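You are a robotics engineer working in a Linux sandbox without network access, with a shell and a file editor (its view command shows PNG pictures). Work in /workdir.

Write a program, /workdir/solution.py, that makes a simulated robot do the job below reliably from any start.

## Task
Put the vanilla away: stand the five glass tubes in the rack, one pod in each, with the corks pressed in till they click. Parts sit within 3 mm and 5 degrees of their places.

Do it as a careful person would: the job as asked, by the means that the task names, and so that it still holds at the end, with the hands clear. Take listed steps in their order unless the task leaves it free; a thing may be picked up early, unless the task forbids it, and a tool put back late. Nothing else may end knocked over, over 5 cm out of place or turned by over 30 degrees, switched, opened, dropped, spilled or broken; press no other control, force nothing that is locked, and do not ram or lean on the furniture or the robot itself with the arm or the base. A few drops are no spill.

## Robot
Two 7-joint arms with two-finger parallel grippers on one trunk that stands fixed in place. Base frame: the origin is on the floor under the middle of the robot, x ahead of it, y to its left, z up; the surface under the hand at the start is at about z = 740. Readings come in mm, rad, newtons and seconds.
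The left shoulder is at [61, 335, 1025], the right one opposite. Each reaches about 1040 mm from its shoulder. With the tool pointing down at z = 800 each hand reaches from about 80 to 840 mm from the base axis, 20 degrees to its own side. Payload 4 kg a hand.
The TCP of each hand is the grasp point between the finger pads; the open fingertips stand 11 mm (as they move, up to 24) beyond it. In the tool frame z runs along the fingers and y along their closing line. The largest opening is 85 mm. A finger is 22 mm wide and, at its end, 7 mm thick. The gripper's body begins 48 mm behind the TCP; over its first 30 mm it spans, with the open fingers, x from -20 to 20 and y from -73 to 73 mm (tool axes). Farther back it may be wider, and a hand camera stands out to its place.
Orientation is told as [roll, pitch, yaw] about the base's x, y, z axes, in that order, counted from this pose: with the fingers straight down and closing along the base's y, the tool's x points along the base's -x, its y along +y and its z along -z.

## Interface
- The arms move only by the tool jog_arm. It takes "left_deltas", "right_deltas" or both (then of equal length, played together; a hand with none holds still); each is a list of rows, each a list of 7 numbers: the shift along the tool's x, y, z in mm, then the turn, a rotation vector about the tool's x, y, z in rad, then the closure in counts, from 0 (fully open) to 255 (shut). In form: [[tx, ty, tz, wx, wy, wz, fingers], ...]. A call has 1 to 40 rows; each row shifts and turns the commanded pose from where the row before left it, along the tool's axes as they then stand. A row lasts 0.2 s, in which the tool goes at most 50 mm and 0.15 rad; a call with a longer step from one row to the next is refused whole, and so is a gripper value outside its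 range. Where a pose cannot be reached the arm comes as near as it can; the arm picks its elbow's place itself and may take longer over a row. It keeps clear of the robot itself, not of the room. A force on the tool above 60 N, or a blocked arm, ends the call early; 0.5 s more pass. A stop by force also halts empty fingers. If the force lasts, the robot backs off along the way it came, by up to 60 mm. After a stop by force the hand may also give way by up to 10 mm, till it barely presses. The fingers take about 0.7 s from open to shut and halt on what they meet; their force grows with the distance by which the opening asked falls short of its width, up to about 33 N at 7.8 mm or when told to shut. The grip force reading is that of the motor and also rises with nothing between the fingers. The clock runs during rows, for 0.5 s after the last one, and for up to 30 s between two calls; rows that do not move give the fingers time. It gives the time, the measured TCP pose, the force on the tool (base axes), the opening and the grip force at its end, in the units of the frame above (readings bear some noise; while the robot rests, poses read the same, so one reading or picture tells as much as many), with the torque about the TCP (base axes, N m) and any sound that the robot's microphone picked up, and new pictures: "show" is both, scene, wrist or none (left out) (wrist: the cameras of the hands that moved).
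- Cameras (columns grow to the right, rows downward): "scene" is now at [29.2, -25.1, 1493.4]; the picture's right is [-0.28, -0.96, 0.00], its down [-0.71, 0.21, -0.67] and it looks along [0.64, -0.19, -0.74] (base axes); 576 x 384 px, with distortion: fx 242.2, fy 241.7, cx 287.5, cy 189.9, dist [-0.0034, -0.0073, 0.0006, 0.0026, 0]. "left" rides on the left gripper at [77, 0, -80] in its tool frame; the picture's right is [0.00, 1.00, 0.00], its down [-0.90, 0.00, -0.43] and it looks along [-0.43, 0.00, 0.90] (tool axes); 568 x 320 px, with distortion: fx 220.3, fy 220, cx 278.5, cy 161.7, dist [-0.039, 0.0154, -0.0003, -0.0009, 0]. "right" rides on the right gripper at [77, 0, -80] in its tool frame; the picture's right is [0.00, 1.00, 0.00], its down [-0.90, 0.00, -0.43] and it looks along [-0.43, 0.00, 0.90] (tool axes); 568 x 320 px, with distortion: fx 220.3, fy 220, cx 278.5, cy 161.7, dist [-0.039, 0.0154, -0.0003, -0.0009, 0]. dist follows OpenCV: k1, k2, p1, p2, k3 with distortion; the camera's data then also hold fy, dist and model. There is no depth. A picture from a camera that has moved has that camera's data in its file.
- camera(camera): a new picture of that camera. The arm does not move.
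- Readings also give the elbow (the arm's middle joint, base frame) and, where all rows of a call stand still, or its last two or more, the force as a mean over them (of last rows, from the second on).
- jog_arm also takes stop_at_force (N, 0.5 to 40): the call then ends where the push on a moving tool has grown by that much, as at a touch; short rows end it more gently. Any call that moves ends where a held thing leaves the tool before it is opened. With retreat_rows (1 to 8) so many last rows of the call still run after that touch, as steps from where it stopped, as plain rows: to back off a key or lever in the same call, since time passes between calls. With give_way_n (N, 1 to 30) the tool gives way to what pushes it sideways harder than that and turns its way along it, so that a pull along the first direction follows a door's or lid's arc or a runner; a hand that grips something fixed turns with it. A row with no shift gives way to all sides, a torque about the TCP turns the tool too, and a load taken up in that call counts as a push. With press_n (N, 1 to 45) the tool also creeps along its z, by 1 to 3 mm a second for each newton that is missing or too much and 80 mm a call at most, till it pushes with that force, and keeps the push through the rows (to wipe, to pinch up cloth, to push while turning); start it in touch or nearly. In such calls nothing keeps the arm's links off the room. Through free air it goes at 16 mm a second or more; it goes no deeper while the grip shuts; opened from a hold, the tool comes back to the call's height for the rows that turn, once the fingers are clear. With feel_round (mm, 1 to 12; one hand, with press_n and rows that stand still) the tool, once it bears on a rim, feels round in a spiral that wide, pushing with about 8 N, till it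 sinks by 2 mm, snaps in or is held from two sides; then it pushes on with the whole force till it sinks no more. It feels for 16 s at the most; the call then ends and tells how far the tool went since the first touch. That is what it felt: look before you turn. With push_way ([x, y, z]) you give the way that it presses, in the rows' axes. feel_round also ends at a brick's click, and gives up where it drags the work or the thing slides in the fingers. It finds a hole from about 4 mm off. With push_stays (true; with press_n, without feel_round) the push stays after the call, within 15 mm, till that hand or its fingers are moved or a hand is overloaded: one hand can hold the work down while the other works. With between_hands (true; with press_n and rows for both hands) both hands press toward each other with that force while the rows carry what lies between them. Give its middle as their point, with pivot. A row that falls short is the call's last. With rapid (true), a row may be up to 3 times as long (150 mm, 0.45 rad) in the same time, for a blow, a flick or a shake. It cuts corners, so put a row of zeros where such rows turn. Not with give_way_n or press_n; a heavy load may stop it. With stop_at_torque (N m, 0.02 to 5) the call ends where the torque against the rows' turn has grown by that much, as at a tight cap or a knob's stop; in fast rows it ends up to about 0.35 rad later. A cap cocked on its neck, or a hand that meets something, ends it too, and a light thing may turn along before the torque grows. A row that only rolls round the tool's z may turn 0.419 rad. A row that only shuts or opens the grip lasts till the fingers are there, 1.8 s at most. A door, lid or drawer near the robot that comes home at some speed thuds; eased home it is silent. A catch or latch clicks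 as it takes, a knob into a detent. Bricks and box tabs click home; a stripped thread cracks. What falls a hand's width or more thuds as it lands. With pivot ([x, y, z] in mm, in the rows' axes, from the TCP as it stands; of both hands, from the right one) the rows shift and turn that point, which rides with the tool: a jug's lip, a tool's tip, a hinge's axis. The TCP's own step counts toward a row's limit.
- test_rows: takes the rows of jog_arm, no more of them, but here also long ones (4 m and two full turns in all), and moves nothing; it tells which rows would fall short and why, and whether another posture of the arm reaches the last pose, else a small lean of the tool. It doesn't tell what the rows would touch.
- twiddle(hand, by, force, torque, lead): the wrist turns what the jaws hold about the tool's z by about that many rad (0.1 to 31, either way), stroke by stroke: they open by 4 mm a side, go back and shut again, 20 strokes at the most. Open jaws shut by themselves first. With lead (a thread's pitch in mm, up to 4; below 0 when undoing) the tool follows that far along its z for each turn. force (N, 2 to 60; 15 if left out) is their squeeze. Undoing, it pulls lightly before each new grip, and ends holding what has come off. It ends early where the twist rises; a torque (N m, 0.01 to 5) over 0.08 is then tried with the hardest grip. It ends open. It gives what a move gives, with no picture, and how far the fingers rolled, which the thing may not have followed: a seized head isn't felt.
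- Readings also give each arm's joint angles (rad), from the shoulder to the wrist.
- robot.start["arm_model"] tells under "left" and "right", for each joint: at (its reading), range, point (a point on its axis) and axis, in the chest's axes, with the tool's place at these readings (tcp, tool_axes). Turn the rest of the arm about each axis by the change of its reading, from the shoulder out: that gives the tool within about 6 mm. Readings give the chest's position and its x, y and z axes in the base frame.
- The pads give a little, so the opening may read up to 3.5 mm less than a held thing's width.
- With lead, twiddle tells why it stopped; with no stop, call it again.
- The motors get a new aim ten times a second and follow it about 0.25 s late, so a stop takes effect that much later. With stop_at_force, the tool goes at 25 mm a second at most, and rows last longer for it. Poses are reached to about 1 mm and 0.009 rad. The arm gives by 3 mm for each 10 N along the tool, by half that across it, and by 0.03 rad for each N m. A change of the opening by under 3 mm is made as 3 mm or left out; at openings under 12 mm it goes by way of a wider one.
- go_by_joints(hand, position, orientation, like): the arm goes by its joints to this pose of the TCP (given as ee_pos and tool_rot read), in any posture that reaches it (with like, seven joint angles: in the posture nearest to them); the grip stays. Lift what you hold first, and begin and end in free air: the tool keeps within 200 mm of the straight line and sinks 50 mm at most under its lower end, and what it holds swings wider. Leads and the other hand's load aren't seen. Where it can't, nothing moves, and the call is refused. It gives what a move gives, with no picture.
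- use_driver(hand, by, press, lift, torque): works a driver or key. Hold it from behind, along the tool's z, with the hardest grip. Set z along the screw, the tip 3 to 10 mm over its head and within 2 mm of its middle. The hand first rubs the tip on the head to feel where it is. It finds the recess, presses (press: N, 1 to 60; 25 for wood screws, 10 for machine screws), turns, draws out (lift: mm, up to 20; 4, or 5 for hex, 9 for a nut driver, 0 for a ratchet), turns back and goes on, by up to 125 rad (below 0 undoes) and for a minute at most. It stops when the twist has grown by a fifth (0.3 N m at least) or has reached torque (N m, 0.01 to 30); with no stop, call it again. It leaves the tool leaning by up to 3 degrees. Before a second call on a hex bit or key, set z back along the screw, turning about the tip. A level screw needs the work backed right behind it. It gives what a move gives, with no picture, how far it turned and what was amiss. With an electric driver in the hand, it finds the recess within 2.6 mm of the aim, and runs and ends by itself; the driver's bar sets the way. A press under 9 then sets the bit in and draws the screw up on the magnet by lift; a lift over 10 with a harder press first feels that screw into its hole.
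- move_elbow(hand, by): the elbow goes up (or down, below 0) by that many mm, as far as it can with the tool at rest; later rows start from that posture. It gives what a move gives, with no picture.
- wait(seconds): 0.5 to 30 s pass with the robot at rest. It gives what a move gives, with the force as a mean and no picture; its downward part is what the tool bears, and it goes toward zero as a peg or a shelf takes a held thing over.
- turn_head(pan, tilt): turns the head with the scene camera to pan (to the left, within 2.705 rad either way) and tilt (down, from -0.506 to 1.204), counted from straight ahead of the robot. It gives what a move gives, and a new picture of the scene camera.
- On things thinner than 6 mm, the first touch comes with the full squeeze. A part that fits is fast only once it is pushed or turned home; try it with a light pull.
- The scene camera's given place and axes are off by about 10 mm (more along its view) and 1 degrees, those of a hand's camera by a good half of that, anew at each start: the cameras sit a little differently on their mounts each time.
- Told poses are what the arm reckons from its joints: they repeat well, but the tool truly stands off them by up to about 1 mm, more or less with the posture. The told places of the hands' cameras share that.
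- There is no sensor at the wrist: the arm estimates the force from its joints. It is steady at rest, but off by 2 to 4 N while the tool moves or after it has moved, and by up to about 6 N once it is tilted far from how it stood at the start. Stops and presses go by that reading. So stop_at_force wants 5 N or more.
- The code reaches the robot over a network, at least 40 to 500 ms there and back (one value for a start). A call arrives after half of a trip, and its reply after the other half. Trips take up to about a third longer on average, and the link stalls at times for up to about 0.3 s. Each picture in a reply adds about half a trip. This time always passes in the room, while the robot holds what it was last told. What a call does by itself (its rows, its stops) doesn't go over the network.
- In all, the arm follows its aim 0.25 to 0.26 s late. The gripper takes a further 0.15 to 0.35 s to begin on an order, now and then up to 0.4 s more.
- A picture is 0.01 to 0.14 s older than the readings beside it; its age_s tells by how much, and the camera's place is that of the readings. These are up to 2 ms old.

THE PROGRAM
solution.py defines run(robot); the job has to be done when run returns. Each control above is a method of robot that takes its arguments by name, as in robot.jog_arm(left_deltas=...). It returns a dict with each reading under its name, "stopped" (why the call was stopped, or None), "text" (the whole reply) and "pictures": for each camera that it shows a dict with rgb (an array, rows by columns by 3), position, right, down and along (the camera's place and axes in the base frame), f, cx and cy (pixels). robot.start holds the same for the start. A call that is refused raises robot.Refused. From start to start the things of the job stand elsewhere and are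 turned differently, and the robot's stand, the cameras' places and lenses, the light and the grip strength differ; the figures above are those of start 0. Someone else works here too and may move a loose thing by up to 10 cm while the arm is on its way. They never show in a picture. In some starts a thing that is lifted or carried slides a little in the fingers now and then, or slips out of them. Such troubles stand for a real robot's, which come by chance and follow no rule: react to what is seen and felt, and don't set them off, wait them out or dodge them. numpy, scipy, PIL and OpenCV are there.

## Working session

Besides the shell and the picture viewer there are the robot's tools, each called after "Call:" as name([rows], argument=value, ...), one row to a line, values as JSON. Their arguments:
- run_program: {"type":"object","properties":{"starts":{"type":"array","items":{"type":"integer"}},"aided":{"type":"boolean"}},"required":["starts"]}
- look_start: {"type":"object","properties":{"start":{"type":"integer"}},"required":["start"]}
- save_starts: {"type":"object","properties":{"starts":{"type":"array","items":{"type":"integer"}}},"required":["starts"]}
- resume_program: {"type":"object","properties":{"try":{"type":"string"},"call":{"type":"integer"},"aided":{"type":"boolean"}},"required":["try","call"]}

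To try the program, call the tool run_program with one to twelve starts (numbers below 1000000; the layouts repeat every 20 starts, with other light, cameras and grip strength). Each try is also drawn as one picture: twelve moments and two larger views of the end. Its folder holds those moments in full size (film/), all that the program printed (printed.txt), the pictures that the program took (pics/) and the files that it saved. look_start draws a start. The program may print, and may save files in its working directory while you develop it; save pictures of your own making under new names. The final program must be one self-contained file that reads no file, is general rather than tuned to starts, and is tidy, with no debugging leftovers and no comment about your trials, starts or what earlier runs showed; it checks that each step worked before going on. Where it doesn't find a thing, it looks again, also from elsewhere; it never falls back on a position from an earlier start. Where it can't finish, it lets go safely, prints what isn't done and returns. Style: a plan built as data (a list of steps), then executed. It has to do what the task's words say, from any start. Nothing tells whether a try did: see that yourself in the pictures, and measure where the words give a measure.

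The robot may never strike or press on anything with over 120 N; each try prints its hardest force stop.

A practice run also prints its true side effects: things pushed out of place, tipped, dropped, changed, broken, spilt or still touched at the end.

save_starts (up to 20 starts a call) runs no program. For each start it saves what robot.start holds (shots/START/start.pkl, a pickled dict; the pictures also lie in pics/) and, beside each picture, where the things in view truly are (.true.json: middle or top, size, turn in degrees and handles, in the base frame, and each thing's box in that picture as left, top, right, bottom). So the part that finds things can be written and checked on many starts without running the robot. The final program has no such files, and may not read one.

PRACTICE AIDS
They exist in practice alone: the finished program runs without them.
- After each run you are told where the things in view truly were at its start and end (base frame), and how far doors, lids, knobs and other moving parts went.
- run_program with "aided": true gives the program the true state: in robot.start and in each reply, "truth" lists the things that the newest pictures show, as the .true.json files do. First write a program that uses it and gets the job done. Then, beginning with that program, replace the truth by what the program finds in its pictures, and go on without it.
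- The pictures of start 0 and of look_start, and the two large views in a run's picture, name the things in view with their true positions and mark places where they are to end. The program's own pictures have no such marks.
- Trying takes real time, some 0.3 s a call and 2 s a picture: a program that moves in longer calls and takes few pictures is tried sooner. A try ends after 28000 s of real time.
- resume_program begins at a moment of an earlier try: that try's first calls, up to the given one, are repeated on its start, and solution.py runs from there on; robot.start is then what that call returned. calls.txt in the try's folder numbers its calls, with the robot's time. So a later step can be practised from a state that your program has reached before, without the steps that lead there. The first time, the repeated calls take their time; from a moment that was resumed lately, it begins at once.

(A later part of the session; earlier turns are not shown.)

Call:
run_program(starts=[100,101,102,103,104,105,106,107,108,109,110,111])

```text
start 100: the program ran to its end; ended at 1089 s after 720 calls; force stops 0; side effects: none; picture: runs/023_start100/film.png
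truly, at the start (base frame, mm): tube rack middle [603.0, -55.0, 784.0], turned -84.0 degrees; glass tube middle [656.0, 382.0, 766.0], turned -97.0 degrees; whole vanilla pod middle [652.0, -252.0, 764.0], turned -91.0 degrees; glass tube middle [649.0, 326.0, 766.0], turned -97.0 degrees; whole vanilla pod middle [651.0, -300.0, 764.0], turned -91.0 degrees; glass tube middle [642.0, 271.0, 766.0], turned -97.0 degrees; whole vanilla pod middle [651.0, -348.0, 764.0], turned -91.0 degrees; glass tube middle [634.0, 215.0, 766.0], turned -97.0 degrees; whole vanilla pod middle [651.0, -396.0, 764.0], turned -91.0 degrees; glass tube middle [627.0, 160.0, 766.0], turned -97.0 degrees; whole vanilla pod middle [650.0, -444.0, 764.0], turned -91.0 degrees; cork stopper middle [472.0, -213.0, 753.0], turned -22.0 degrees; cork stopper middle [427.0, -360.0, 753.0], turned 18.0 degrees; cork stopper middle [653.0, -523.0, 753.0], turned 52.0 degrees; cork stopper middle [482.0, -162.0, 753.0], turned -1.0 degrees; cork stopper middle [448.0, -276.0, 753.0], turned 121.0 degrees
truly, at the end (base frame, mm): tube rack middle [660.0, -31.0, 784.0], turned -87.0 degrees; glass tube middle [657.0, 17.0, 838.0], turned -131.0 degrees; whole vanilla pod middle [663.0, -83.0, 829.0], turned -42.0 degrees; glass tube middle [654.0, 65.0, 838.0], turned -132.0 degrees; whole vanilla pod middle [660.0, -35.0, 829.0], turned -43.0 degrees; glass tube middle [659.0, -30.0, 838.0], turned -128.0 degrees; whole vanilla pod middle [654.0, 60.0, 829.0], turned -41.0 degrees; glass tube middle [662.0, -78.0, 838.0], turned -131.0 degrees; whole vanilla pod middle [670.0, -129.0, 829.0], turned -31.0 degrees; glass tube middle [666.0, -127.0, 838.0], turned -111.0 degrees; whole vanilla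 pod middle [656.0, 13.0, 829.0], turned -43.0 degrees; cork stopper middle [666.0, -127.0, 920.0], turned 57.0 degrees; cork stopper middle [657.0, 17.0, 920.0], turned 65.0 degrees; cork stopper middle [662.0, -78.0, 920.0], turned 100.0 degrees; cork stopper middle [654.0, 65.0, 920.0], turned 46.0 degrees; cork stopper middle [660.0, -30.0, 920.0], turned 171.0 degrees
stand a tube in hole 1: something is in the way of the fingers at the tube
stand a tube in hole 1: something is in the way of the fingers at the tube
stand a tube in hole 1: something is in the way of the fingers at the tube
stand a tube in hole 1: the rack is not where it was seen
All five tubes are filled and corked.

start 101: the program ran to its end; ended at 886 s after 581 calls; force stops 0; side effects: none; picture: runs/023_start101/film.png
truly, at the start (base frame, mm): tube rack middle [567.0, 25.0, 784.0], turned -83.0 degrees; glass tube middle [561.0, 437.0, 766.0], turned -92.0 degrees; whole vanilla pod middle [617.0, -194.0, 764.0], turned -96.0 degrees; glass tube middle [559.0, 381.0, 766.0], turned -92.0 degrees; whole vanilla pod middle [611.0, -242.0, 764.0], turned -96.0 degrees; glass tube middle [557.0, 325.0, 766.0], turned -92.0 degrees; whole vanilla pod middle [606.0, -289.0, 764.0], turned -96.0 degrees; glass tube middle [554.0, 269.0, 766.0], turned -92.0 degrees; whole vanilla pod middle [601.0, -337.0, 764.0], turned -96.0 degrees; glass tube middle [552.0, 213.0, 766.0], turned -92.0 degrees; whole vanilla pod middle [596.0, -385.0, 764.0], turned -96.0 degrees; cork stopper middle [376.0, -254.0, 753.0], turned -56.0 degrees; cork stopper middle [466.0, -57.0, 753.0], turned -5.0 degrees; cork stopper middle [558.0, -481.0, 753.0], turned 4.0 degrees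; cork stopper middle [610.0, -485.0, 753.0], turned 25.0 degrees; cork stopper middle [439.0, -475.0, 753.0], turned -161.0 degrees
truly, at the end (base frame, mm): tube rack middle [567.0, 25.0, 784.0], turned -83.0 degrees; glass tube middle [572.0, -22.0, 838.0], turned -136.0 degrees; whole vanilla pod middle [559.0, 121.0, 829.0], turned -58.0 degrees; glass tube middle [579.0, -70.0, 838.0], turned -135.0 degrees; whole vanilla pod middle [567.0, 21.0, 829.0], turned -37.0 degrees; glass tube middle [567.0, 26.0, 838.0], turned -126.0 degrees; whole vanilla pod middle [561.0, 69.0, 829.0], turned -38.0 degrees; glass tube middle [555.0, 120.0, 838.0], turned -136.0 degrees; whole vanilla pod middle [582.0, -73.0, 829.0], turned -51.0 degrees; glass tube middle [561.0, 74.0, 838.0], turned -129.0 degrees; whole vanilla pod middle [576.0, -25.0, 829.0], turned -41.0 degrees; cork stopper middle [572.0, -22.0, 920.0], turned 18.0 degrees; cork stopper middle [555.0, 120.0, 920.0], turned 47.0 degrees; cork stopper middle [579.0, -70.0, 920.0], turned 56.0 degrees; cork stopper middle [567.0, 26.0, 920.0], turned 77.0 degrees; cork stopper middle [561.0, 74.0, 920.0], turned -109.0 degrees
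All five tubes are filled and corked.

start 102: the program ran to its end; ended at 1073 s after 679 calls; force stops 0; side effects: none; picture: runs/023_start102/film.png
truly, at the start (base frame, mm): tube rack middle [623.0, 46.0, 784.0], turned -100.0 degrees; glass tube middle [638.0, 472.0, 766.0], turned -91.0 degrees; whole vanilla pod middle [663.0, -163.0, 764.0], turned -90.0 degrees; glass tube middle [637.0, 416.0, 766.0], turned -91.0 degrees; whole vanilla pod middle [663.0, -211.0, 764.0], turned -90.0 degrees; glass tube middle [635.0, 360.0, 766.0], turned -91.0 degrees; whole vanilla pod middle [663.0, -259.0, 764.0], turned -90.0 degrees; glass tube middle [634.0, 304.0, 766.0], turned -91.0 degrees; whole vanilla pod middle [663.0, -307.0, 764.0], turned -90.0 degrees; glass tube middle [633.0, 248.0, 766.0], turned -91.0 degrees; whole vanilla pod middle [663.0, -355.0, 764.0], turned -90.0 degrees; cork stopper middle [447.0, -80.0, 753.0], turned 31.0 degrees; cork stopper middle [736.0, -31.0, 753.0], turned -101.0 degrees; cork stopper middle [522.0, -179.0, 763.0], turned 44.0 degrees; cork stopper middle [477.0, -428.0, 753.0], turned 106.0 degrees; cork stopper middle [494.0, -380.0, 763.0], turned 166.0 degrees
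truly, at the end (base frame, mm): tube rack middle [624.0, 46.0, 784.0], turned -100.0 degrees; glass tube middle [624.0, 47.0, 838.0], turned -146.0 degrees; whole vanilla pod middle [611.0, -52.0, 829.0], turned -55.0 degrees; glass tube middle [616.0, -1.0, 838.0], turned -144.0 degrees; whole vanilla pod middle [616.0, -5.0, 829.0], turned -54.0 degrees; glass tube middle [608.0, -48.0, 838.0], turned -146.0 degrees; whole vanilla pod middle [622.0, 43.0, 829.0], turned -54.0 degrees; glass tube middle [639.0, 141.0, 838.0], turned -142.0 degrees; whole vanilla pod middle [631.0, 90.0, 829.0], turned -51.0 degrees; glass tube middle [632.0, 94.0, 838.0], turned -151.0 degrees; whole vanilla pod middle [639.0, 137.0, 829.0], turned -55.0 degrees; cork stopper middle [624.0, 47.0, 920.0], turned 66.0 degrees; cork stopper middle [639.0, 141.0, 920.0], turned -155.0 degrees; cork stopper middle [608.0, -48.0, 920.0], turned 79.0 degrees; cork stopper middle [632.0, 94.0, 920.0], turned 141.0 degrees; cork stopper middle [616.0, -1.0, 920.0], turned -159.0 degrees
set a cork in tube 4: the cork has been moved
All five tubes are filled and corked.

start 103: the program ran to its end; ended at 912 s after 634 calls; force stops 0; side effects: none; picture: runs/023_start103/film.png
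truly, at the start (base frame, mm): tube rack middle [594.0, -46.0, 784.0], turned -94.0 degrees; glass tube middle [597.0, 377.0, 766.0], turned -84.0 degrees; whole vanilla pod middle [675.0, -240.0, 764.0], turned -87.0 degrees; glass tube middle [603.0, 321.0, 766.0], turned -84.0 degrees; whole vanilla pod middle [678.0, -288.0, 764.0], turned -87.0 degrees; glass tube middle [609.0, 266.0, 766.0], turned -84.0 degrees; whole vanilla pod middle [680.0, -336.0, 764.0], turned -87.0 degrees; glass tube middle [615.0, 210.0, 766.0], turned -84.0 degrees; whole vanilla pod middle [683.0, -384.0, 764.0], turned -87.0 degrees; glass tube middle [621.0, 154.0, 766.0], turned -84.0 degrees; whole vanilla pod middle [686.0, -432.0, 764.0], turned -87.0 degrees; cork stopper middle [499.0, -381.0, 753.0], turned -143.0 degrees; cork stopper middle [483.0, -101.0, 753.0], turned -119.0 degrees; cork stopper middle [640.0, -510.0, 753.0], turned 128.0 degrees; cork stopper middle [720.0, -119.0, 753.0], turned -95.0 degrees; cork stopper middle [433.0, -209.0, 753.0], turned -144.0 degrees
truly, at the end (base frame, mm): tube rack middle [594.0, -46.0, 784.0], turned -94.0 degrees; glass tube middle [601.0, 51.0, 838.0], turned -139.0 degrees; whole vanilla pod middle [590.0, -145.0, 829.0], turned -49.0 degrees; glass tube middle [598.0, 2.0, 838.0], turned -139.0 degrees; whole vanilla pod middle [590.0, -98.0, 829.0], turned -51.0 degrees; glass tube middle [594.0, -46.0, 838.0], turned -140.0 degrees; whole vanilla pod middle [601.0, -2.0, 829.0], turned -49.0 degrees; glass tube middle [591.0, -94.0, 838.0], turned -141.0 degrees; whole vanilla pod middle [598.0, -50.0, 829.0], turned -50.0 degrees; glass tube middle [587.0, -142.0, 838.0], turned -142.0 degrees; whole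 vanilla pod middle [604.0, 47.0, 829.0], turned -49.0 degrees; cork stopper middle [587.0, -142.0, 920.0], turned -102.0 degrees; cork stopper middle [591.0, -94.0, 920.0], turned -79.0 degrees; cork stopper middle [598.0, 2.0, 920.0], turned 168.0 degrees; cork stopper middle [594.0, -46.0, 920.0], turned -58.0 degrees; cork stopper middle [601.0, 50.0, 920.0], turned -105.0 degrees
All five tubes are filled and corked.

start 104: the program ran to its end; ended at 1156 s after 777 calls; force stops 0; side effects: none; picture: runs/023_start104/film.png
truly, at the start (base frame, mm): tube rack middle [612.0, 72.0, 784.0], turned -96.0 degrees; glass tube middle [608.0, 482.0, 766.0], turned -90.0 degrees; whole vanilla pod middle [685.0, -158.0, 764.0], turned -100.0 degrees; glass tube middle [608.0, 426.0, 766.0], turned -90.0 degrees; whole vanilla pod middle [678.0, -206.0, 764.0], turned -100.0 degrees; glass tube middle [608.0, 370.0, 766.0], turned -90.0 degrees; whole vanilla pod middle [670.0, -253.0, 764.0], turned -100.0 degrees; glass tube middle [608.0, 314.0, 766.0], turned -90.0 degrees; whole vanilla pod middle [662.0, -300.0, 764.0], turned -100.0 degrees; glass tube middle [608.0, 258.0, 766.0], turned -90.0 degrees; whole vanilla pod middle [654.0, -348.0, 764.0], turned -100.0 degrees; cork stopper middle [549.0, -300.0, 763.0], turned 115.0 degrees; cork stopper middle [428.0, -399.0, 753.0], turned -173.0 degrees; cork stopper middle [584.0, -389.0, 753.0], turned 153.0 degrees; cork stopper middle [450.0, 14.0, 753.0], turned -85.0 degrees; cork stopper middle [654.0, -104.0, 753.0], turned 4.0 degrees
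truly, at the end (base frame, mm): tube rack middle [541.0, 80.0, 784.0], turned -96.0 degrees; glass tube middle [550.0, 175.0, 838.0], turned -141.0 degrees; whole vanilla pod middle [534.0, -19.0, 829.0], turned -25.0 degrees; glass tube middle [537.0, 33.0, 838.0], turned -139.0 degrees; whole vanilla pod middle [550.0, 125.0, 829.0], turned -51.0 degrees; glass tube middle [532.0, -15.0, 838.0], turned -149.0 degrees; whole vanilla pod middle [544.0, 77.0, 829.0], turned -52.0 degrees; glass tube middle [546.0, 128.0, 838.0], turned -141.0 degrees; whole vanilla pod middle [538.0, 32.0, 829.0], turned -40.0 degrees; glass tube middle [541.0, 81.0, 838.0], turned -140.0 degrees; whole vanilla pod middle [550.0, 171.0, 829.0], turned -51.0 degrees; cork stopper middle [532.0, -15.0, 920.0], turned 155.0 degrees; cork stopper middle [541.0, 81.0, 920.0], turned -134.0 degrees; cork stopper middle [537.0, 33.0, 920.0], turned -77.0 degrees; cork stopper middle [546.0, 128.0, 920.0], turned -76.0 degrees; cork stopper middle [550.0, 175.0, 920.0], turned -62.0 degrees
stand a tube in hole 1: the rack is not where it was seen
stand a tube in hole 1: the left arm does not reach its pose with the elbow up
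stand a tube in hole 1: the left arm does not reach its pose with the elbow up
stand a tube in hole 5: the tube is not where it was seen
All five tubes are filled and corked.

start 105: the program ran to its end; ended at 970 s after 626 calls; force stops 0; side effects: none; picture: runs/023_start105/film.png
truly, at the start (base frame, mm): tube rack middle [648.0, 60.0, 784.0], turned -90.0 degrees; glass tube middle [664.0, 481.0, 766.0], turned -79.0 degrees; whole vanilla pod middle [698.0, -150.0, 764.0], turned -90.0 degrees; glass tube middle [675.0, 426.0, 766.0], turned -79.0 degrees; whole vanilla pod middle [698.0, -198.0, 764.0], turned -90.0 degrees; glass tube middle [685.0, 371.0, 766.0], turned -79.0 degrees; whole vanilla pod middle [698.0, -246.0, 764.0], turned -90.0 degrees; glass tube middle [695.0, 316.0, 766.0], turned -79.0 degrees; whole vanilla pod middle [698.0, -294.0, 764.0], turned -90.0 degrees; glass tube middle [706.0, 261.0, 766.0], turned -79.0 degrees; whole vanilla pod middle [698.0, -342.0, 764.0], turned -90.0 degrees; cork stopper middle [587.0, -413.0, 753.0], turned -96.0 degrees; cork stopper middle [635.0, -410.0, 753.0], turned -124.0 degrees; cork stopper middle [549.0, -294.0, 763.0], turned 78.0 degrees; cork stopper middle [720.0, -104.0, 753.0], turned -73.0 degrees; cork stopper middle [758.0, -410.0, 753.0], turned -45.0 degrees
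truly, at the end (base frame, mm): tube rack middle [649.0, 60.0, 784.0], turned -90.0 degrees; glass tube middle [648.0, 157.0, 838.0], turned -131.0 degrees; whole vanilla pod middle [649.0, -39.0, 829.0], turned -45.0 degrees; glass tube middle [649.0, 13.0, 838.0], turned -134.0 degrees; whole vanilla pod middle [648.0, 9.0, 829.0], turned -45.0 degrees; glass tube middle [649.0, -36.0, 838.0], turned -136.0 degrees; whole vanilla pod middle [648.0, 56.0, 829.0], turned -45.0 degrees; glass tube middle [648.0, 109.0, 838.0], turned -126.0 degrees; whole vanilla pod middle [649.0, 105.0, 829.0], turned -45.0 degrees; glass tube middle [649.0, 61.0, 838.0], turned -136.0 degrees; whole vanilla pod middle [652.0, 154.0, 829.0], turned -44.0 degrees; cork stopper middle [649.0, 61.0, 920.0], turned -52.0 degrees; cork stopper middle [648.0, 109.0, 920.0], turned -79.0 degrees; cork stopper middle [649.0, -36.0, 920.0], turned 123.0 degrees; cork stopper middle [649.0, 13.0, 920.0], turned -119.0 degrees; cork stopper middle [648.0, 157.0, 920.0], turned 1.0 degrees
All five tubes are filled and corked.

start 106: the program ran to its end; ended at 825 s after 591 calls; force stops 0; side effects: none; picture: runs/023_start106/film.png
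truly, at the start (base frame, mm): tube rack middle [622.0, -42.0, 784.0], turned -101.0 degrees; glass tube middle [590.0, 377.0, 766.0], turned -82.0 degrees; whole vanilla pod middle [642.0, -240.0, 764.0], turned -92.0 degrees; glass tube middle [598.0, 322.0, 766.0], turned -82.0 degrees; whole vanilla pod middle [640.0, -288.0, 764.0], turned -92.0 degrees; glass tube middle [605.0, 266.0, 766.0], turned -82.0 degrees; whole vanilla pod middle [639.0, -336.0, 764.0], turned -92.0 degrees; glass tube middle [613.0, 211.0, 766.0], turned -82.0 degrees; whole vanilla pod middle [637.0, -384.0, 764.0], turned -92.0 degrees; glass tube middle [620.0, 155.0, 766.0], turned -82.0 degrees; whole vanilla pod middle [636.0, -432.0, 764.0], turned -92.0 degrees; cork stopper middle [517.0, 50.0, 753.0], turned -54.0 degrees; cork stopper middle [493.0, -223.0, 763.0], turned -78.0 degrees; cork stopper middle [457.0, -374.0, 753.0], turned -6.0 degrees; cork stopper middle [525.0, -506.0, 753.0], turned -128.0 degrees; cork stopper middle [702.0, -513.0, 753.0], turned 36.0 degrees
truly, at the end (base frame, mm): tube rack middle [622.0, -41.0, 784.0], turned -101.0 degrees; glass tube middle [604.0, -135.0, 838.0], turned -154.0 degrees; whole vanilla pod middle [606.0, -140.0, 829.0], turned -64.0 degrees; glass tube middle [631.0, 6.0, 838.0], turned -148.0 degrees; whole vanilla pod middle [622.0, -45.0, 829.0], turned -62.0 degrees; glass tube middle [640.0, 53.0, 838.0], turned -146.0 degrees; whole vanilla pod middle [632.0, 2.0, 829.0], turned -57.0 degrees; glass tube middle [612.0, -88.0, 838.0], turned -147.0 degrees; whole vanilla pod middle [643.0, 49.0, 829.0], turned -58.0 degrees; glass tube middle [621.0, -41.0, 838.0], turned -147.0 degrees; whole vanilla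 pod middle [614.0, -93.0, 829.0], turned -56.0 degrees; cork stopper middle [631.0, 6.0, 920.0], turned -110.0 degrees; cork stopper middle [604.0, -135.0, 920.0], turned -45.0 degrees; cork stopper middle [612.0, -88.0, 920.0], turned 26.0 degrees; cork stopper middle [621.0, -41.0, 920.0], turned -91.0 degrees; cork stopper middle [640.0, 53.0, 920.0], turned 70.0 degrees
All five tubes are filled and corked.

start 107: the program ran to its end; ended at 852 s after 592 calls; force stops 0; side effects: none; picture: runs/023_start107/film.png
truly, at the start (base frame, mm): tube rack middle [550.0, 49.0, 784.0], turned -104.0 degrees; glass tube middle [571.0, 473.0, 766.0], turned -94.0 degrees; whole vanilla pod middle [598.0, -150.0, 764.0], turned -90.0 degrees; glass tube middle [567.0, 417.0, 766.0], turned -94.0 degrees; whole vanilla pod middle [598.0, -198.0, 764.0], turned -90.0 degrees; glass tube middle [563.0, 361.0, 766.0], turned -94.0 degrees; whole vanilla pod middle [598.0, -246.0, 764.0], turned -90.0 degrees; glass tube middle [558.0, 305.0, 766.0], turned -94.0 degrees; whole vanilla pod middle [598.0, -294.0, 764.0], turned -90.0 degrees; glass tube middle [554.0, 250.0, 766.0], turned -94.0 degrees; whole vanilla pod middle [598.0, -342.0, 764.0], turned -90.0 degrees; cork stopper middle [433.0, -87.0, 753.0], turned -6.0 degrees; cork stopper middle [463.0, -413.0, 753.0], turned 157.0 degrees; cork stopper middle [417.0, 37.0, 753.0], turned -123.0 degrees; cork stopper middle [539.0, -409.0, 753.0], turned -27.0 degrees; cork stopper middle [386.0, -229.0, 753.0], turned 14.0 degrees
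truly, at the end (base frame, mm): tube rack middle [551.0, 49.0, 784.0], turned -104.0 degrees; glass tube middle [575.0, 143.0, 838.0], turned -151.0 degrees; whole vanilla pod middle [574.0, 138.0, 829.0], turned -59.0 degrees; glass tube middle [526.0, -44.0, 838.0], turned -152.0 degrees; whole vanilla pod middle [526.0, -48.0, 829.0], turned -104.0 degrees; glass tube middle [539.0, 3.0, 838.0], turned -150.0 degrees; whole vanilla pod middle [544.0, 2.0, 829.0], turned -39.0 degrees; glass tube middle [562.0, 96.0, 838.0], turned -141.0 degrees; whole vanilla pod middle [560.0, 92.0, 829.0], turned -61.0 degrees; glass tube middle [551.0, 49.0, 838.0], turned -151.0 degrees; whole vanilla pod middle [553.0, 45.0, 829.0], turned -60.0 degrees; cork stopper middle [526.0, -44.0, 920.0], turned -21.0 degrees; cork stopper middle [551.0, 49.0, 920.0], turned -173.0 degrees; cork stopper middle [539.0, 3.0, 920.0], turned 177.0 degrees; cork stopper middle [575.0, 143.0, 920.0], turned -5.0 degrees; cork stopper middle [562.0, 96.0, 920.0], turned 44.0 degrees
All five tubes are filled and corked.

start 108: the program ran to its end; ended at 1039 s after 690 calls; force stops 0; side effects: none; picture: runs/023_start108/film.png
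truly, at the start (base frame, mm): tube rack middle [601.0, -38.0, 784.0], turned -95.0 degrees; glass tube middle [592.0, 383.0, 766.0], turned -89.0 degrees; whole vanilla pod middle [632.0, -258.0, 764.0], turned -93.0 degrees; glass tube middle [594.0, 327.0, 766.0], turned -89.0 degrees; whole vanilla pod middle [629.0, -306.0, 764.0], turned -93.0 degrees; glass tube middle [595.0, 271.0, 766.0], turned -89.0 degrees; whole vanilla pod middle [627.0, -354.0, 764.0], turned -93.0 degrees; glass tube middle [596.0, 215.0, 766.0], turned -89.0 degrees; whole vanilla pod middle [625.0, -402.0, 764.0], turned -93.0 degrees; glass tube middle [598.0, 159.0, 766.0], turned -89.0 degrees; whole vanilla pod middle [623.0, -449.0, 764.0], turned -93.0 degrees; cork stopper middle [481.0, -487.0, 753.0], turned -38.0 degrees; cork stopper middle [425.0, -44.0, 753.0], turned 22.0 degrees; cork stopper middle [694.0, -187.0, 753.0], turned -84.0 degrees; cork stopper middle [473.0, -233.0, 763.0], turned 78.0 degrees; cork stopper middle [414.0, -170.0, 753.0], turned -104.0 degrees
truly, at the end (base frame, mm): tube rack middle [600.0, -38.0, 784.0], turned -95.0 degrees; glass tube middle [600.0, -37.0, 838.0], turned -142.0 degrees; whole vanilla pod middle [594.0, -137.0, 829.0], turned -53.0 degrees; glass tube middle [591.0, -133.0, 838.0], turned -143.0 degrees; whole vanilla pod middle [600.0, -42.0, 829.0], turned -51.0 degrees; glass tube middle [608.0, 58.0, 838.0], turned -139.0 degrees; whole vanilla pod middle [598.0, -89.0, 829.0], turned -50.0 degrees; glass tube middle [595.0, -85.0, 838.0], turned -141.0 degrees; whole vanilla pod middle [611.0, 53.0, 829.0], turned -50.0 degrees; glass tube middle [604.0, 10.0, 838.0], turned -143.0 degrees; whole vanilla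 pod middle [606.0, 8.0, 829.0], turned -61.0 degrees; cork stopper middle [591.0, -133.0, 920.0], turned -88.0 degrees; cork stopper middle [600.0, -37.0, 920.0], turned 59.0 degrees; cork stopper middle [604.0, 10.0, 920.0], turned -44.0 degrees; cork stopper middle [595.0, -85.0, 920.0], turned 118.0 degrees; cork stopper middle [608.0, 58.0, 920.0], turned -64.0 degrees
set a cork in tube 3: the cork has been moved
All five tubes are filled and corked.

start 109: the program ran to its end; ended at 912 s after 602 calls; force stops 0; side effects: none; picture: runs/023_start109/film.png
truly, at the start (base frame, mm): tube rack middle [606.0, 5.0, 784.0], turned -89.0 degrees; glass tube middle [654.0, 437.0, 766.0], turned -95.0 degrees; whole vanilla pod middle [648.0, -200.0, 764.0], turned -90.0 degrees; glass tube middle [649.0, 381.0, 766.0], turned -95.0 degrees; whole vanilla pod middle [648.0, -248.0, 764.0], turned -90.0 degrees; glass tube middle [644.0, 325.0, 766.0], turned -95.0 degrees; whole vanilla pod middle [648.0, -296.0, 764.0], turned -90.0 degrees; glass tube middle [639.0, 270.0, 766.0], turned -95.0 degrees; whole vanilla pod middle [648.0, -344.0, 764.0], turned -90.0 degrees; glass tube middle [634.0, 214.0, 766.0], turned -95.0 degrees; whole vanilla pod middle [648.0, -392.0, 764.0], turned -90.0 degrees; cork stopper middle [466.0, -375.0, 753.0], turned -31.0 degrees; cork stopper middle [453.0, -293.0, 753.0], turned 171.0 degrees; cork stopper middle [671.0, -468.0, 753.0], turned -124.0 degrees; cork stopper middle [517.0, -134.0, 753.0], turned 2.0 degrees; cork stopper middle [589.0, -166.0, 763.0], turned -18.0 degrees
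truly, at the end (base frame, mm): tube rack middle [606.0, 5.0, 784.0], turned -89.0 degrees; glass tube middle [606.0, 5.0, 838.0], turned -138.0 degrees; whole vanilla pod middle [608.0, -93.0, 829.0], turned -43.0 degrees; glass tube middle [607.0, -91.0, 838.0], turned -135.0 degrees; whole vanilla pod middle [607.0, -47.0, 829.0], turned -44.0 degrees; glass tube middle [605.0, 102.0, 838.0], turned -133.0 degrees; whole vanilla pod middle [609.0, 2.0, 829.0], turned -56.0 degrees; glass tube middle [605.0, 54.0, 838.0], turned -136.0 degrees; whole vanilla pod middle [605.0, 97.0, 829.0], turned -44.0 degrees; glass tube middle [607.0, -42.0, 838.0], turned -137.0 degrees; whole vanilla pod middle [605.0, 50.0, 829.0], turned -45.0 degrees; cork stopper middle [607.0, -42.0, 920.0], turned 15.0 degrees; cork stopper middle [605.0, 54.0, 920.0], turned -144.0 degrees; cork stopper middle [605.0, 102.0, 920.0], turned -79.0 degrees; cork stopper middle [606.0, 5.0, 920.0], turned 48.0 degrees; cork stopper middle [607.0, -91.0, 920.0], turned -92.0 degrees
All five tubes are filled and corked.

start 110: the program ran to its end; ended at 915 s after 603 calls; force stops 0; side effects: none; picture: runs/023_start110/film.png
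truly, at the start (base frame, mm): tube rack middle [540.0, -54.0, 784.0], turned -89.0 degrees; glass tube middle [561.0, 380.0, 766.0], turned -81.0 degrees; whole vanilla pod middle [604.0, -247.0, 764.0], turned -91.0 degrees; glass tube middle [570.0, 324.0, 766.0], turned -81.0 degrees; whole vanilla pod middle [604.0, -295.0, 764.0], turned -91.0 degrees; glass tube middle [579.0, 269.0, 766.0], turned -81.0 degrees; whole vanilla pod middle [603.0, -343.0, 764.0], turned -91.0 degrees; glass tube middle [588.0, 214.0, 766.0], turned -81.0 degrees; whole vanilla pod middle [602.0, -391.0, 764.0], turned -91.0 degrees; glass tube middle [597.0, 159.0, 766.0], turned -81.0 degrees; whole vanilla pod middle [602.0, -439.0, 764.0], turned -91.0 degrees; cork stopper middle [496.0, -336.0, 763.0], turned -38.0 degrees; cork stopper middle [628.0, -163.0, 753.0], turned -97.0 degrees; cork stopper middle [422.0, -332.0, 753.0], turned -81.0 degrees; cork stopper middle [436.0, -174.0, 753.0], turned -21.0 degrees; cork stopper middle [423.0, -513.0, 753.0], turned 23.0 degrees
truly, at the end (base frame, mm): tube rack middle [540.0, -54.0, 784.0], turned -89.0 degrees; glass tube middle [541.0, -55.0, 838.0], turned -141.0 degrees; whole vanilla pod middle [542.0, -154.0, 829.0], turned -38.0 degrees; glass tube middle [540.0, -102.0, 838.0], turned -129.0 degrees; whole vanilla pod middle [538.0, -57.0, 829.0], turned -87.0 degrees; glass tube middle [539.0, 43.0, 838.0], turned -145.0 degrees; whole vanilla pod middle [539.0, -7.0, 829.0], turned -86.0 degrees; glass tube middle [541.0, -149.0, 838.0], turned -135.0 degrees; whole vanilla pod middle [538.0, 38.0, 829.0], turned -45.0 degrees; glass tube middle [539.0, -7.0, 838.0], turned -139.0 degrees; whole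 vanilla pod middle [544.0, -105.0, 829.0], turned -34.0 degrees; cork stopper middle [541.0, -149.0, 920.0], turned 8.0 degrees; cork stopper middle [539.0, 43.0, 920.0], turned -81.0 degrees; cork stopper middle [540.0, -102.0, 920.0], turned -35.0 degrees; cork stopper middle [539.0, -7.0, 920.0], turned 24.0 degrees; cork stopper middle [541.0, -55.0, 920.0], turned 68.0 degrees
All five tubes are filled and corked.

start 111: the program ran to its end; ended at 865 s after 615 calls; force stops 0; side effects: none; picture: runs/023_start111/film.png
truly, at the start (base frame, mm): tube rack middle [565.0, 2.0, 784.0], turned -90.0 degrees; glass tube middle [575.0, 437.0, 766.0], turned -94.0 degrees; whole vanilla pod middle [627.0, -194.0, 764.0], turned -88.0 degrees; glass tube middle [571.0, 381.0, 766.0], turned -94.0 degrees; whole vanilla pod middle [629.0, -242.0, 764.0], turned -88.0 degrees; glass tube middle [567.0, 325.0, 766.0], turned -94.0 degrees; whole vanilla pod middle [631.0, -290.0, 764.0], turned -88.0 degrees; glass tube middle [563.0, 269.0, 766.0], turned -94.0 degrees; whole vanilla pod middle [632.0, -338.0, 764.0], turned -88.0 degrees; glass tube middle [559.0, 213.0, 766.0], turned -94.0 degrees; whole vanilla pod middle [634.0, -386.0, 764.0], turned -88.0 degrees; cork stopper middle [656.0, -18.0, 753.0], turned -149.0 degrees; cork stopper middle [649.0, -89.0, 753.0], turned 99.0 degrees; cork stopper middle [614.0, -447.0, 753.0], turned -179.0 degrees; cork stopper middle [391.0, -174.0, 753.0], turned -38.0 degrees; cork stopper middle [529.0, -422.0, 763.0], turned -54.0 degrees
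truly, at the end (base frame, mm): tube rack middle [565.0, 2.0, 784.0], turned -90.0 degrees; glass tube middle [565.0, 50.0, 838.0], turned -137.0 degrees; whole vanilla pod middle [567.0, -98.0, 829.0], turned -65.0 degrees; glass tube middle [566.0, -95.0, 838.0], turned -138.0 degrees; whole vanilla pod middle [564.0, 94.0, 829.0], turned -46.0 degrees; glass tube middle [565.0, 3.0, 838.0], turned -137.0 degrees; whole vanilla pod middle [566.0, 1.0, 829.0], turned -59.0 degrees; glass tube middle [565.0, 98.0, 838.0], turned -137.0 degrees; whole vanilla pod middle [565.0, 46.0, 829.0], turned -70.0 degrees; glass tube middle [565.0, -47.0, 838.0], turned -134.0 degrees; whole vanilla pod middle [565.0, -48.0, 828.0], turned -39.0 degrees; cork stopper middle [565.0, -47.0, 920.0], turned -164.0 degrees; cork stopper middle [565.0, 3.0, 920.0], turned 24.0 degrees; cork stopper middle [565.0, 98.0, 920.0], turned -105.0 degrees; cork stopper middle [565.0, 50.0, 920.0], turned 7.0 degrees; cork stopper middle [566.0, -95.0, 920.0], turned -9.0 degrees
All five tubes are filled and corked.
```

View /workdir/runs/023_start100/film.png

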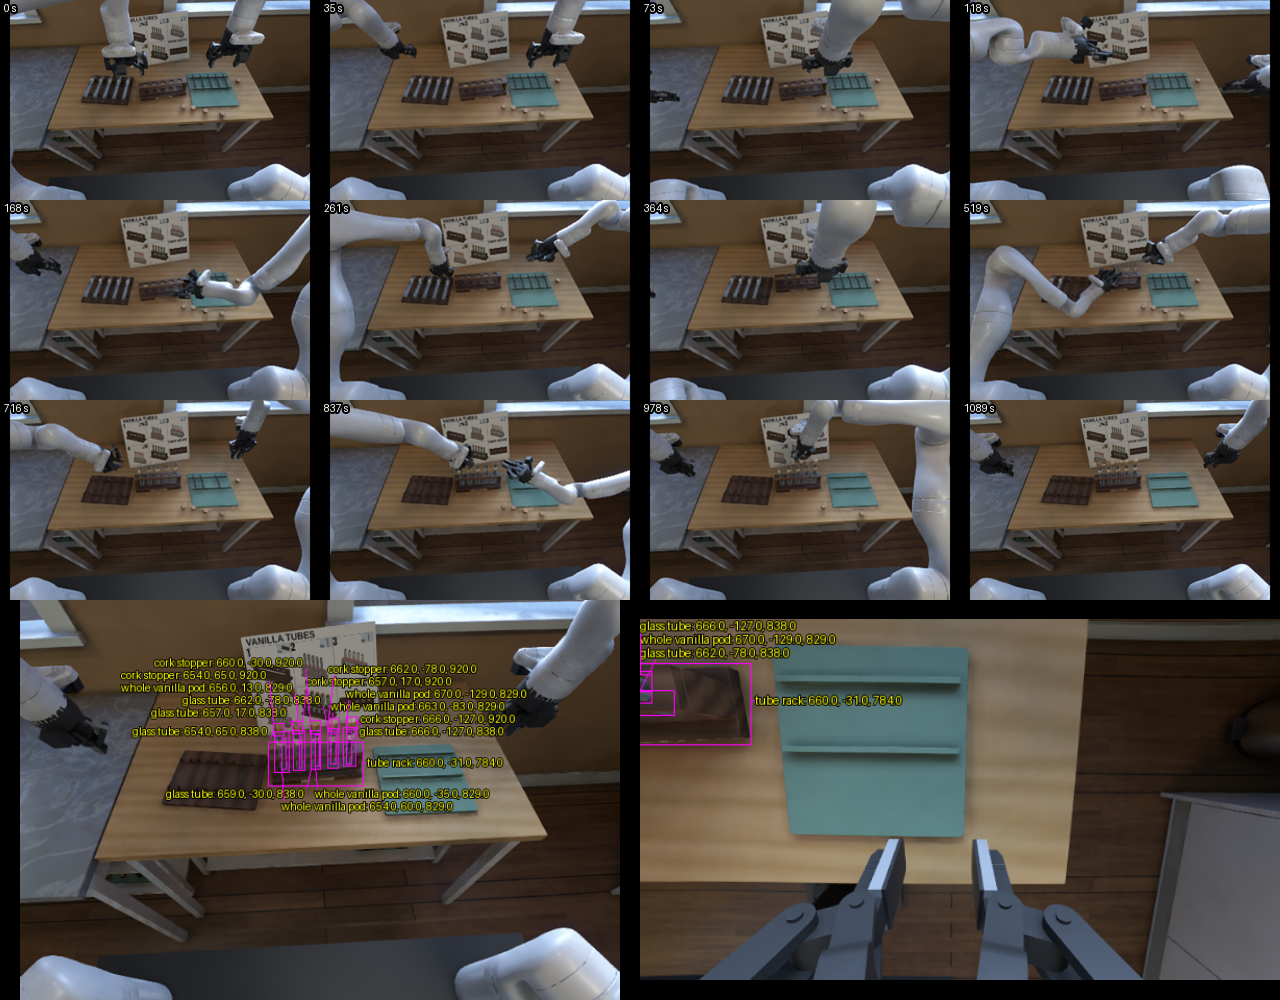

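```bash
cd /workdir; cp solution.py out/solution_023.py; rm -rf src_023; cp -r src src_023; ls runs/023_start100 runs/023_start100/film; ls runs/023_start100/pics | head -80 | tr '\n' ' '; sed -n 95,175p runs/023_start100/calls.txt | tr '\n' ';'
```

```text
runs/023_start100:
calls.txt
film
film.png
pics
printed.txt
solution.py

runs/023_start100/film:
00_0s.png
01_35s.png
02_73s.png
03_118s.png
04_168s.png
05_261s.png
06_364s.png
07_519s.png
08_716s.png
09_837s.png
10_978s.png
11_1089s.png
000_left.json 000_left.png 000_right.json 000_right.png 000_scene.json 000_scene.png 013_left.json 013_left.png 022_left.json 022_left.png 025_left.json 025_left.png 029_left.json 029_left.png 032_left.json 032_left.png 040_left.json 040_left.png 051_right.json 051_right.png 060_right.json 060_right.png 064_right.json 064_right.png 067_right.json 067_right.png 071_right.json 071_right.png 074_right.json 074_right.png 079_left.json 079_left.png 084_left.json 084_left.png 088_left.json 088_left.png 099_left.json 099_left.png 105_right.json 105_right.png 115_right.json 115_right.png 123_right.json 123_right.png 128_right.json 128_right.png 142_left.json 142_left.png 146_left.json 146_left.png 157_right.json 157_right.png 160_left.json 160_left.png 164_left.json 164_left.png 175_right.json 175_right.png 178_left.json 178_left.png 182_left.json 182_left.png 190_right.json 190_right.png 193_left.json 193_left.png 196_left.json 196_left.png 203_left.json 203_left.png 210_right.json 210_right.png 212_left.json 212_left.png 216_left.json 216_left.png 223_left.json 223_left.png 226_left.json 226_left.png 95 156.6 s jog_arm;96 158.7 s go_by_joints;97 160.5 s go_by_joints;98 161.9 s jog_arm;99 162.7 s jog_arm;100 162.9 s camera;101 166.4 s jog_arm;102 167.6 s jog_arm;103 168.4 s jog_arm;104 168.5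 s camera;105 173.4 s jog_arm;106 174.8 s jog_arm;107 177.2 s go_by_joints;108 179.5 s go_by_joints;109 181.8 s go_by_joints;110 184.1 s go_by_joints;111 186.4 s go_by_joints;112 187.6 s jog_arm;113 220.3 s jog_arm;114 221.1 s jog_arm;115 221.2 s camera;116 223.2 s jog_arm;117 224.0 s jog_arm;118 224.8 s jog_arm;119 224.9 s camera;120 227.0 s jog_arm;121 228.7 s jog_arm;122 229.7 s jog_arm;123 234.0 s jog_arm;124 235.6 s jog_arm;125 237.7 s go_by_joints;126 239.7 s go_by_joints;127 241.1 s jog_arm;128 242.0 s jog_arm;129 242.1 s camera;130 243.9 s jog_arm;131 244.7 s jog_arm;132 244.8 s camera;133 246.7 s jog_arm;134 247.6 s jog_arm;135 247.7 s camera;136 249.7 s jog_arm;137 250.7 s jog_arm;138 252.7 s jog_arm;139 253.7 s jog_arm;140 256.4 s jog_arm;141 258.1 s jog_arm;142 259.6 s go_by_joints;143 261.1 s jog_arm;144 261.9 s jog_arm;145 262.0 s camera;146 264.9 s jog_arm;147 265.7 s jog_arm;148 265.9 s camera;149 268.4 s jog_arm;150 270.0 s jog_arm;151 271.0 s jog_arm;152 271.1 s camera;153 273.8 s jog_arm;154 274.9 s jog_arm;155 276.2 s jog_arm;156 277.4 s jog_arm;157 278.7 s jog_arm;158 279.5 s jog_arm;159 279.6 s camera;160 282.1 s jog_arm;161 283.7 s jog_arm;162 283.8 s camera;163 285.9 s jog_arm;164 286.7 s jog_arm;165 286.8 s camera;166 288.8 s jog_arm;167 289.8 s jog_arm;168 291.6 s jog_arm;169 292.6 s jog_arm;170 293.4 s jog_arm;171 293.5 s camera;172 294.9 s jog_arm;173 295.9 s jog_arm;174 300.8 s jog_arm;175 301.6 s jog_arm;
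```

```bash
cd /workdir && python - <<'EOF'
import cv2,numpy as np,glob,json
def sheet(run,names,out):
    ims=[]
    for n in names:
        f=glob.glob(f'runs/{run}/pics/{n}_*.png')[0]; im=cv2.imread(f); im=np.clip(im*1.3,0,255).astype(np.uint8)
        cv2.putText(im,f[-13:],(5,15),0,.5,(0,255,255)); ims.append(im)
    while len(ims)%3: ims.append(ims[0]*0)
    cv2.imwrite(out,np.vstack([np.hstack(ims[i:i+3]) for i in range(0,len(ims),3)]))
sheet('023_start100',['123','128','142','146','157','160','164','175','178'],'out/s100.png')
EOF
cat runs/023_start100/pics/142_left.json; echo; ls runs/023_start104/pics/*.png | sed 's/.*\///; s/.png//' | tr '\n' ' '
```

```text
{"position": [691.6, 15.3, 962.7], "right": [-0.1334, -0.991, 0.0022], "down": [-0.895, 0.1215, 0.4293], "along": [-0.4258, 0.0553, -0.9032], "f": 220.3, "cx": 278.5, "cy": 161.7, "fy": 220.0, "dist": [-0.039, 0.0154, -0.0003, -0.0009, 0], "model": "radial", "age_s": 0.084}
000_left 000_right 000_scene 012_left 021_left 025_left 028_left 031_left 039_left 051_right 060_right 064_right 067_right 070_right 078_right 083_left 088_left 092_left 097_left 112_right 116_right 120_right 130_right 135_left 138_left 146_left 154_right 156_left 159_left 162_left 185_left 202_left 210_left 213_left 216_left 219_left 226_left 229_right 232_right 236_right 239_right 242_right 245_right 250_right 252_left 263_right 266_left 269_left 275_left 283_right 285_left 294_right 299_left 302_left 309_left 317_right 319_left 327_right 330_left 333_left 339_left 346_right 348_left 355_right 359_left 366_left 375_left 383_left 386_left 389_left 393_left 399_left 403_right 410_right 414_right 417_right 420_right 426_right 430_left 433_left 438_left 451_right 453_left 463_right 467_right 470_right 475_right 490_left 492_right 501_left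 505_right 508_right 513_right 525_left 527_right 534_left 538_right 541_right 546_right 553_left 555_right 563_left 567_right 570_right 576_right 583_left 585_right 595_left 599_right 602_right 607_right 614_left 616_right 627_left 630_right 633_right 642_right 647_right 668_right 671_right 679_right 690_right 711_right 714_right 720_right 727_right 747_left 750_left 756_left 762_left 781_right 784_right 791_right 803_left 805_right 
```

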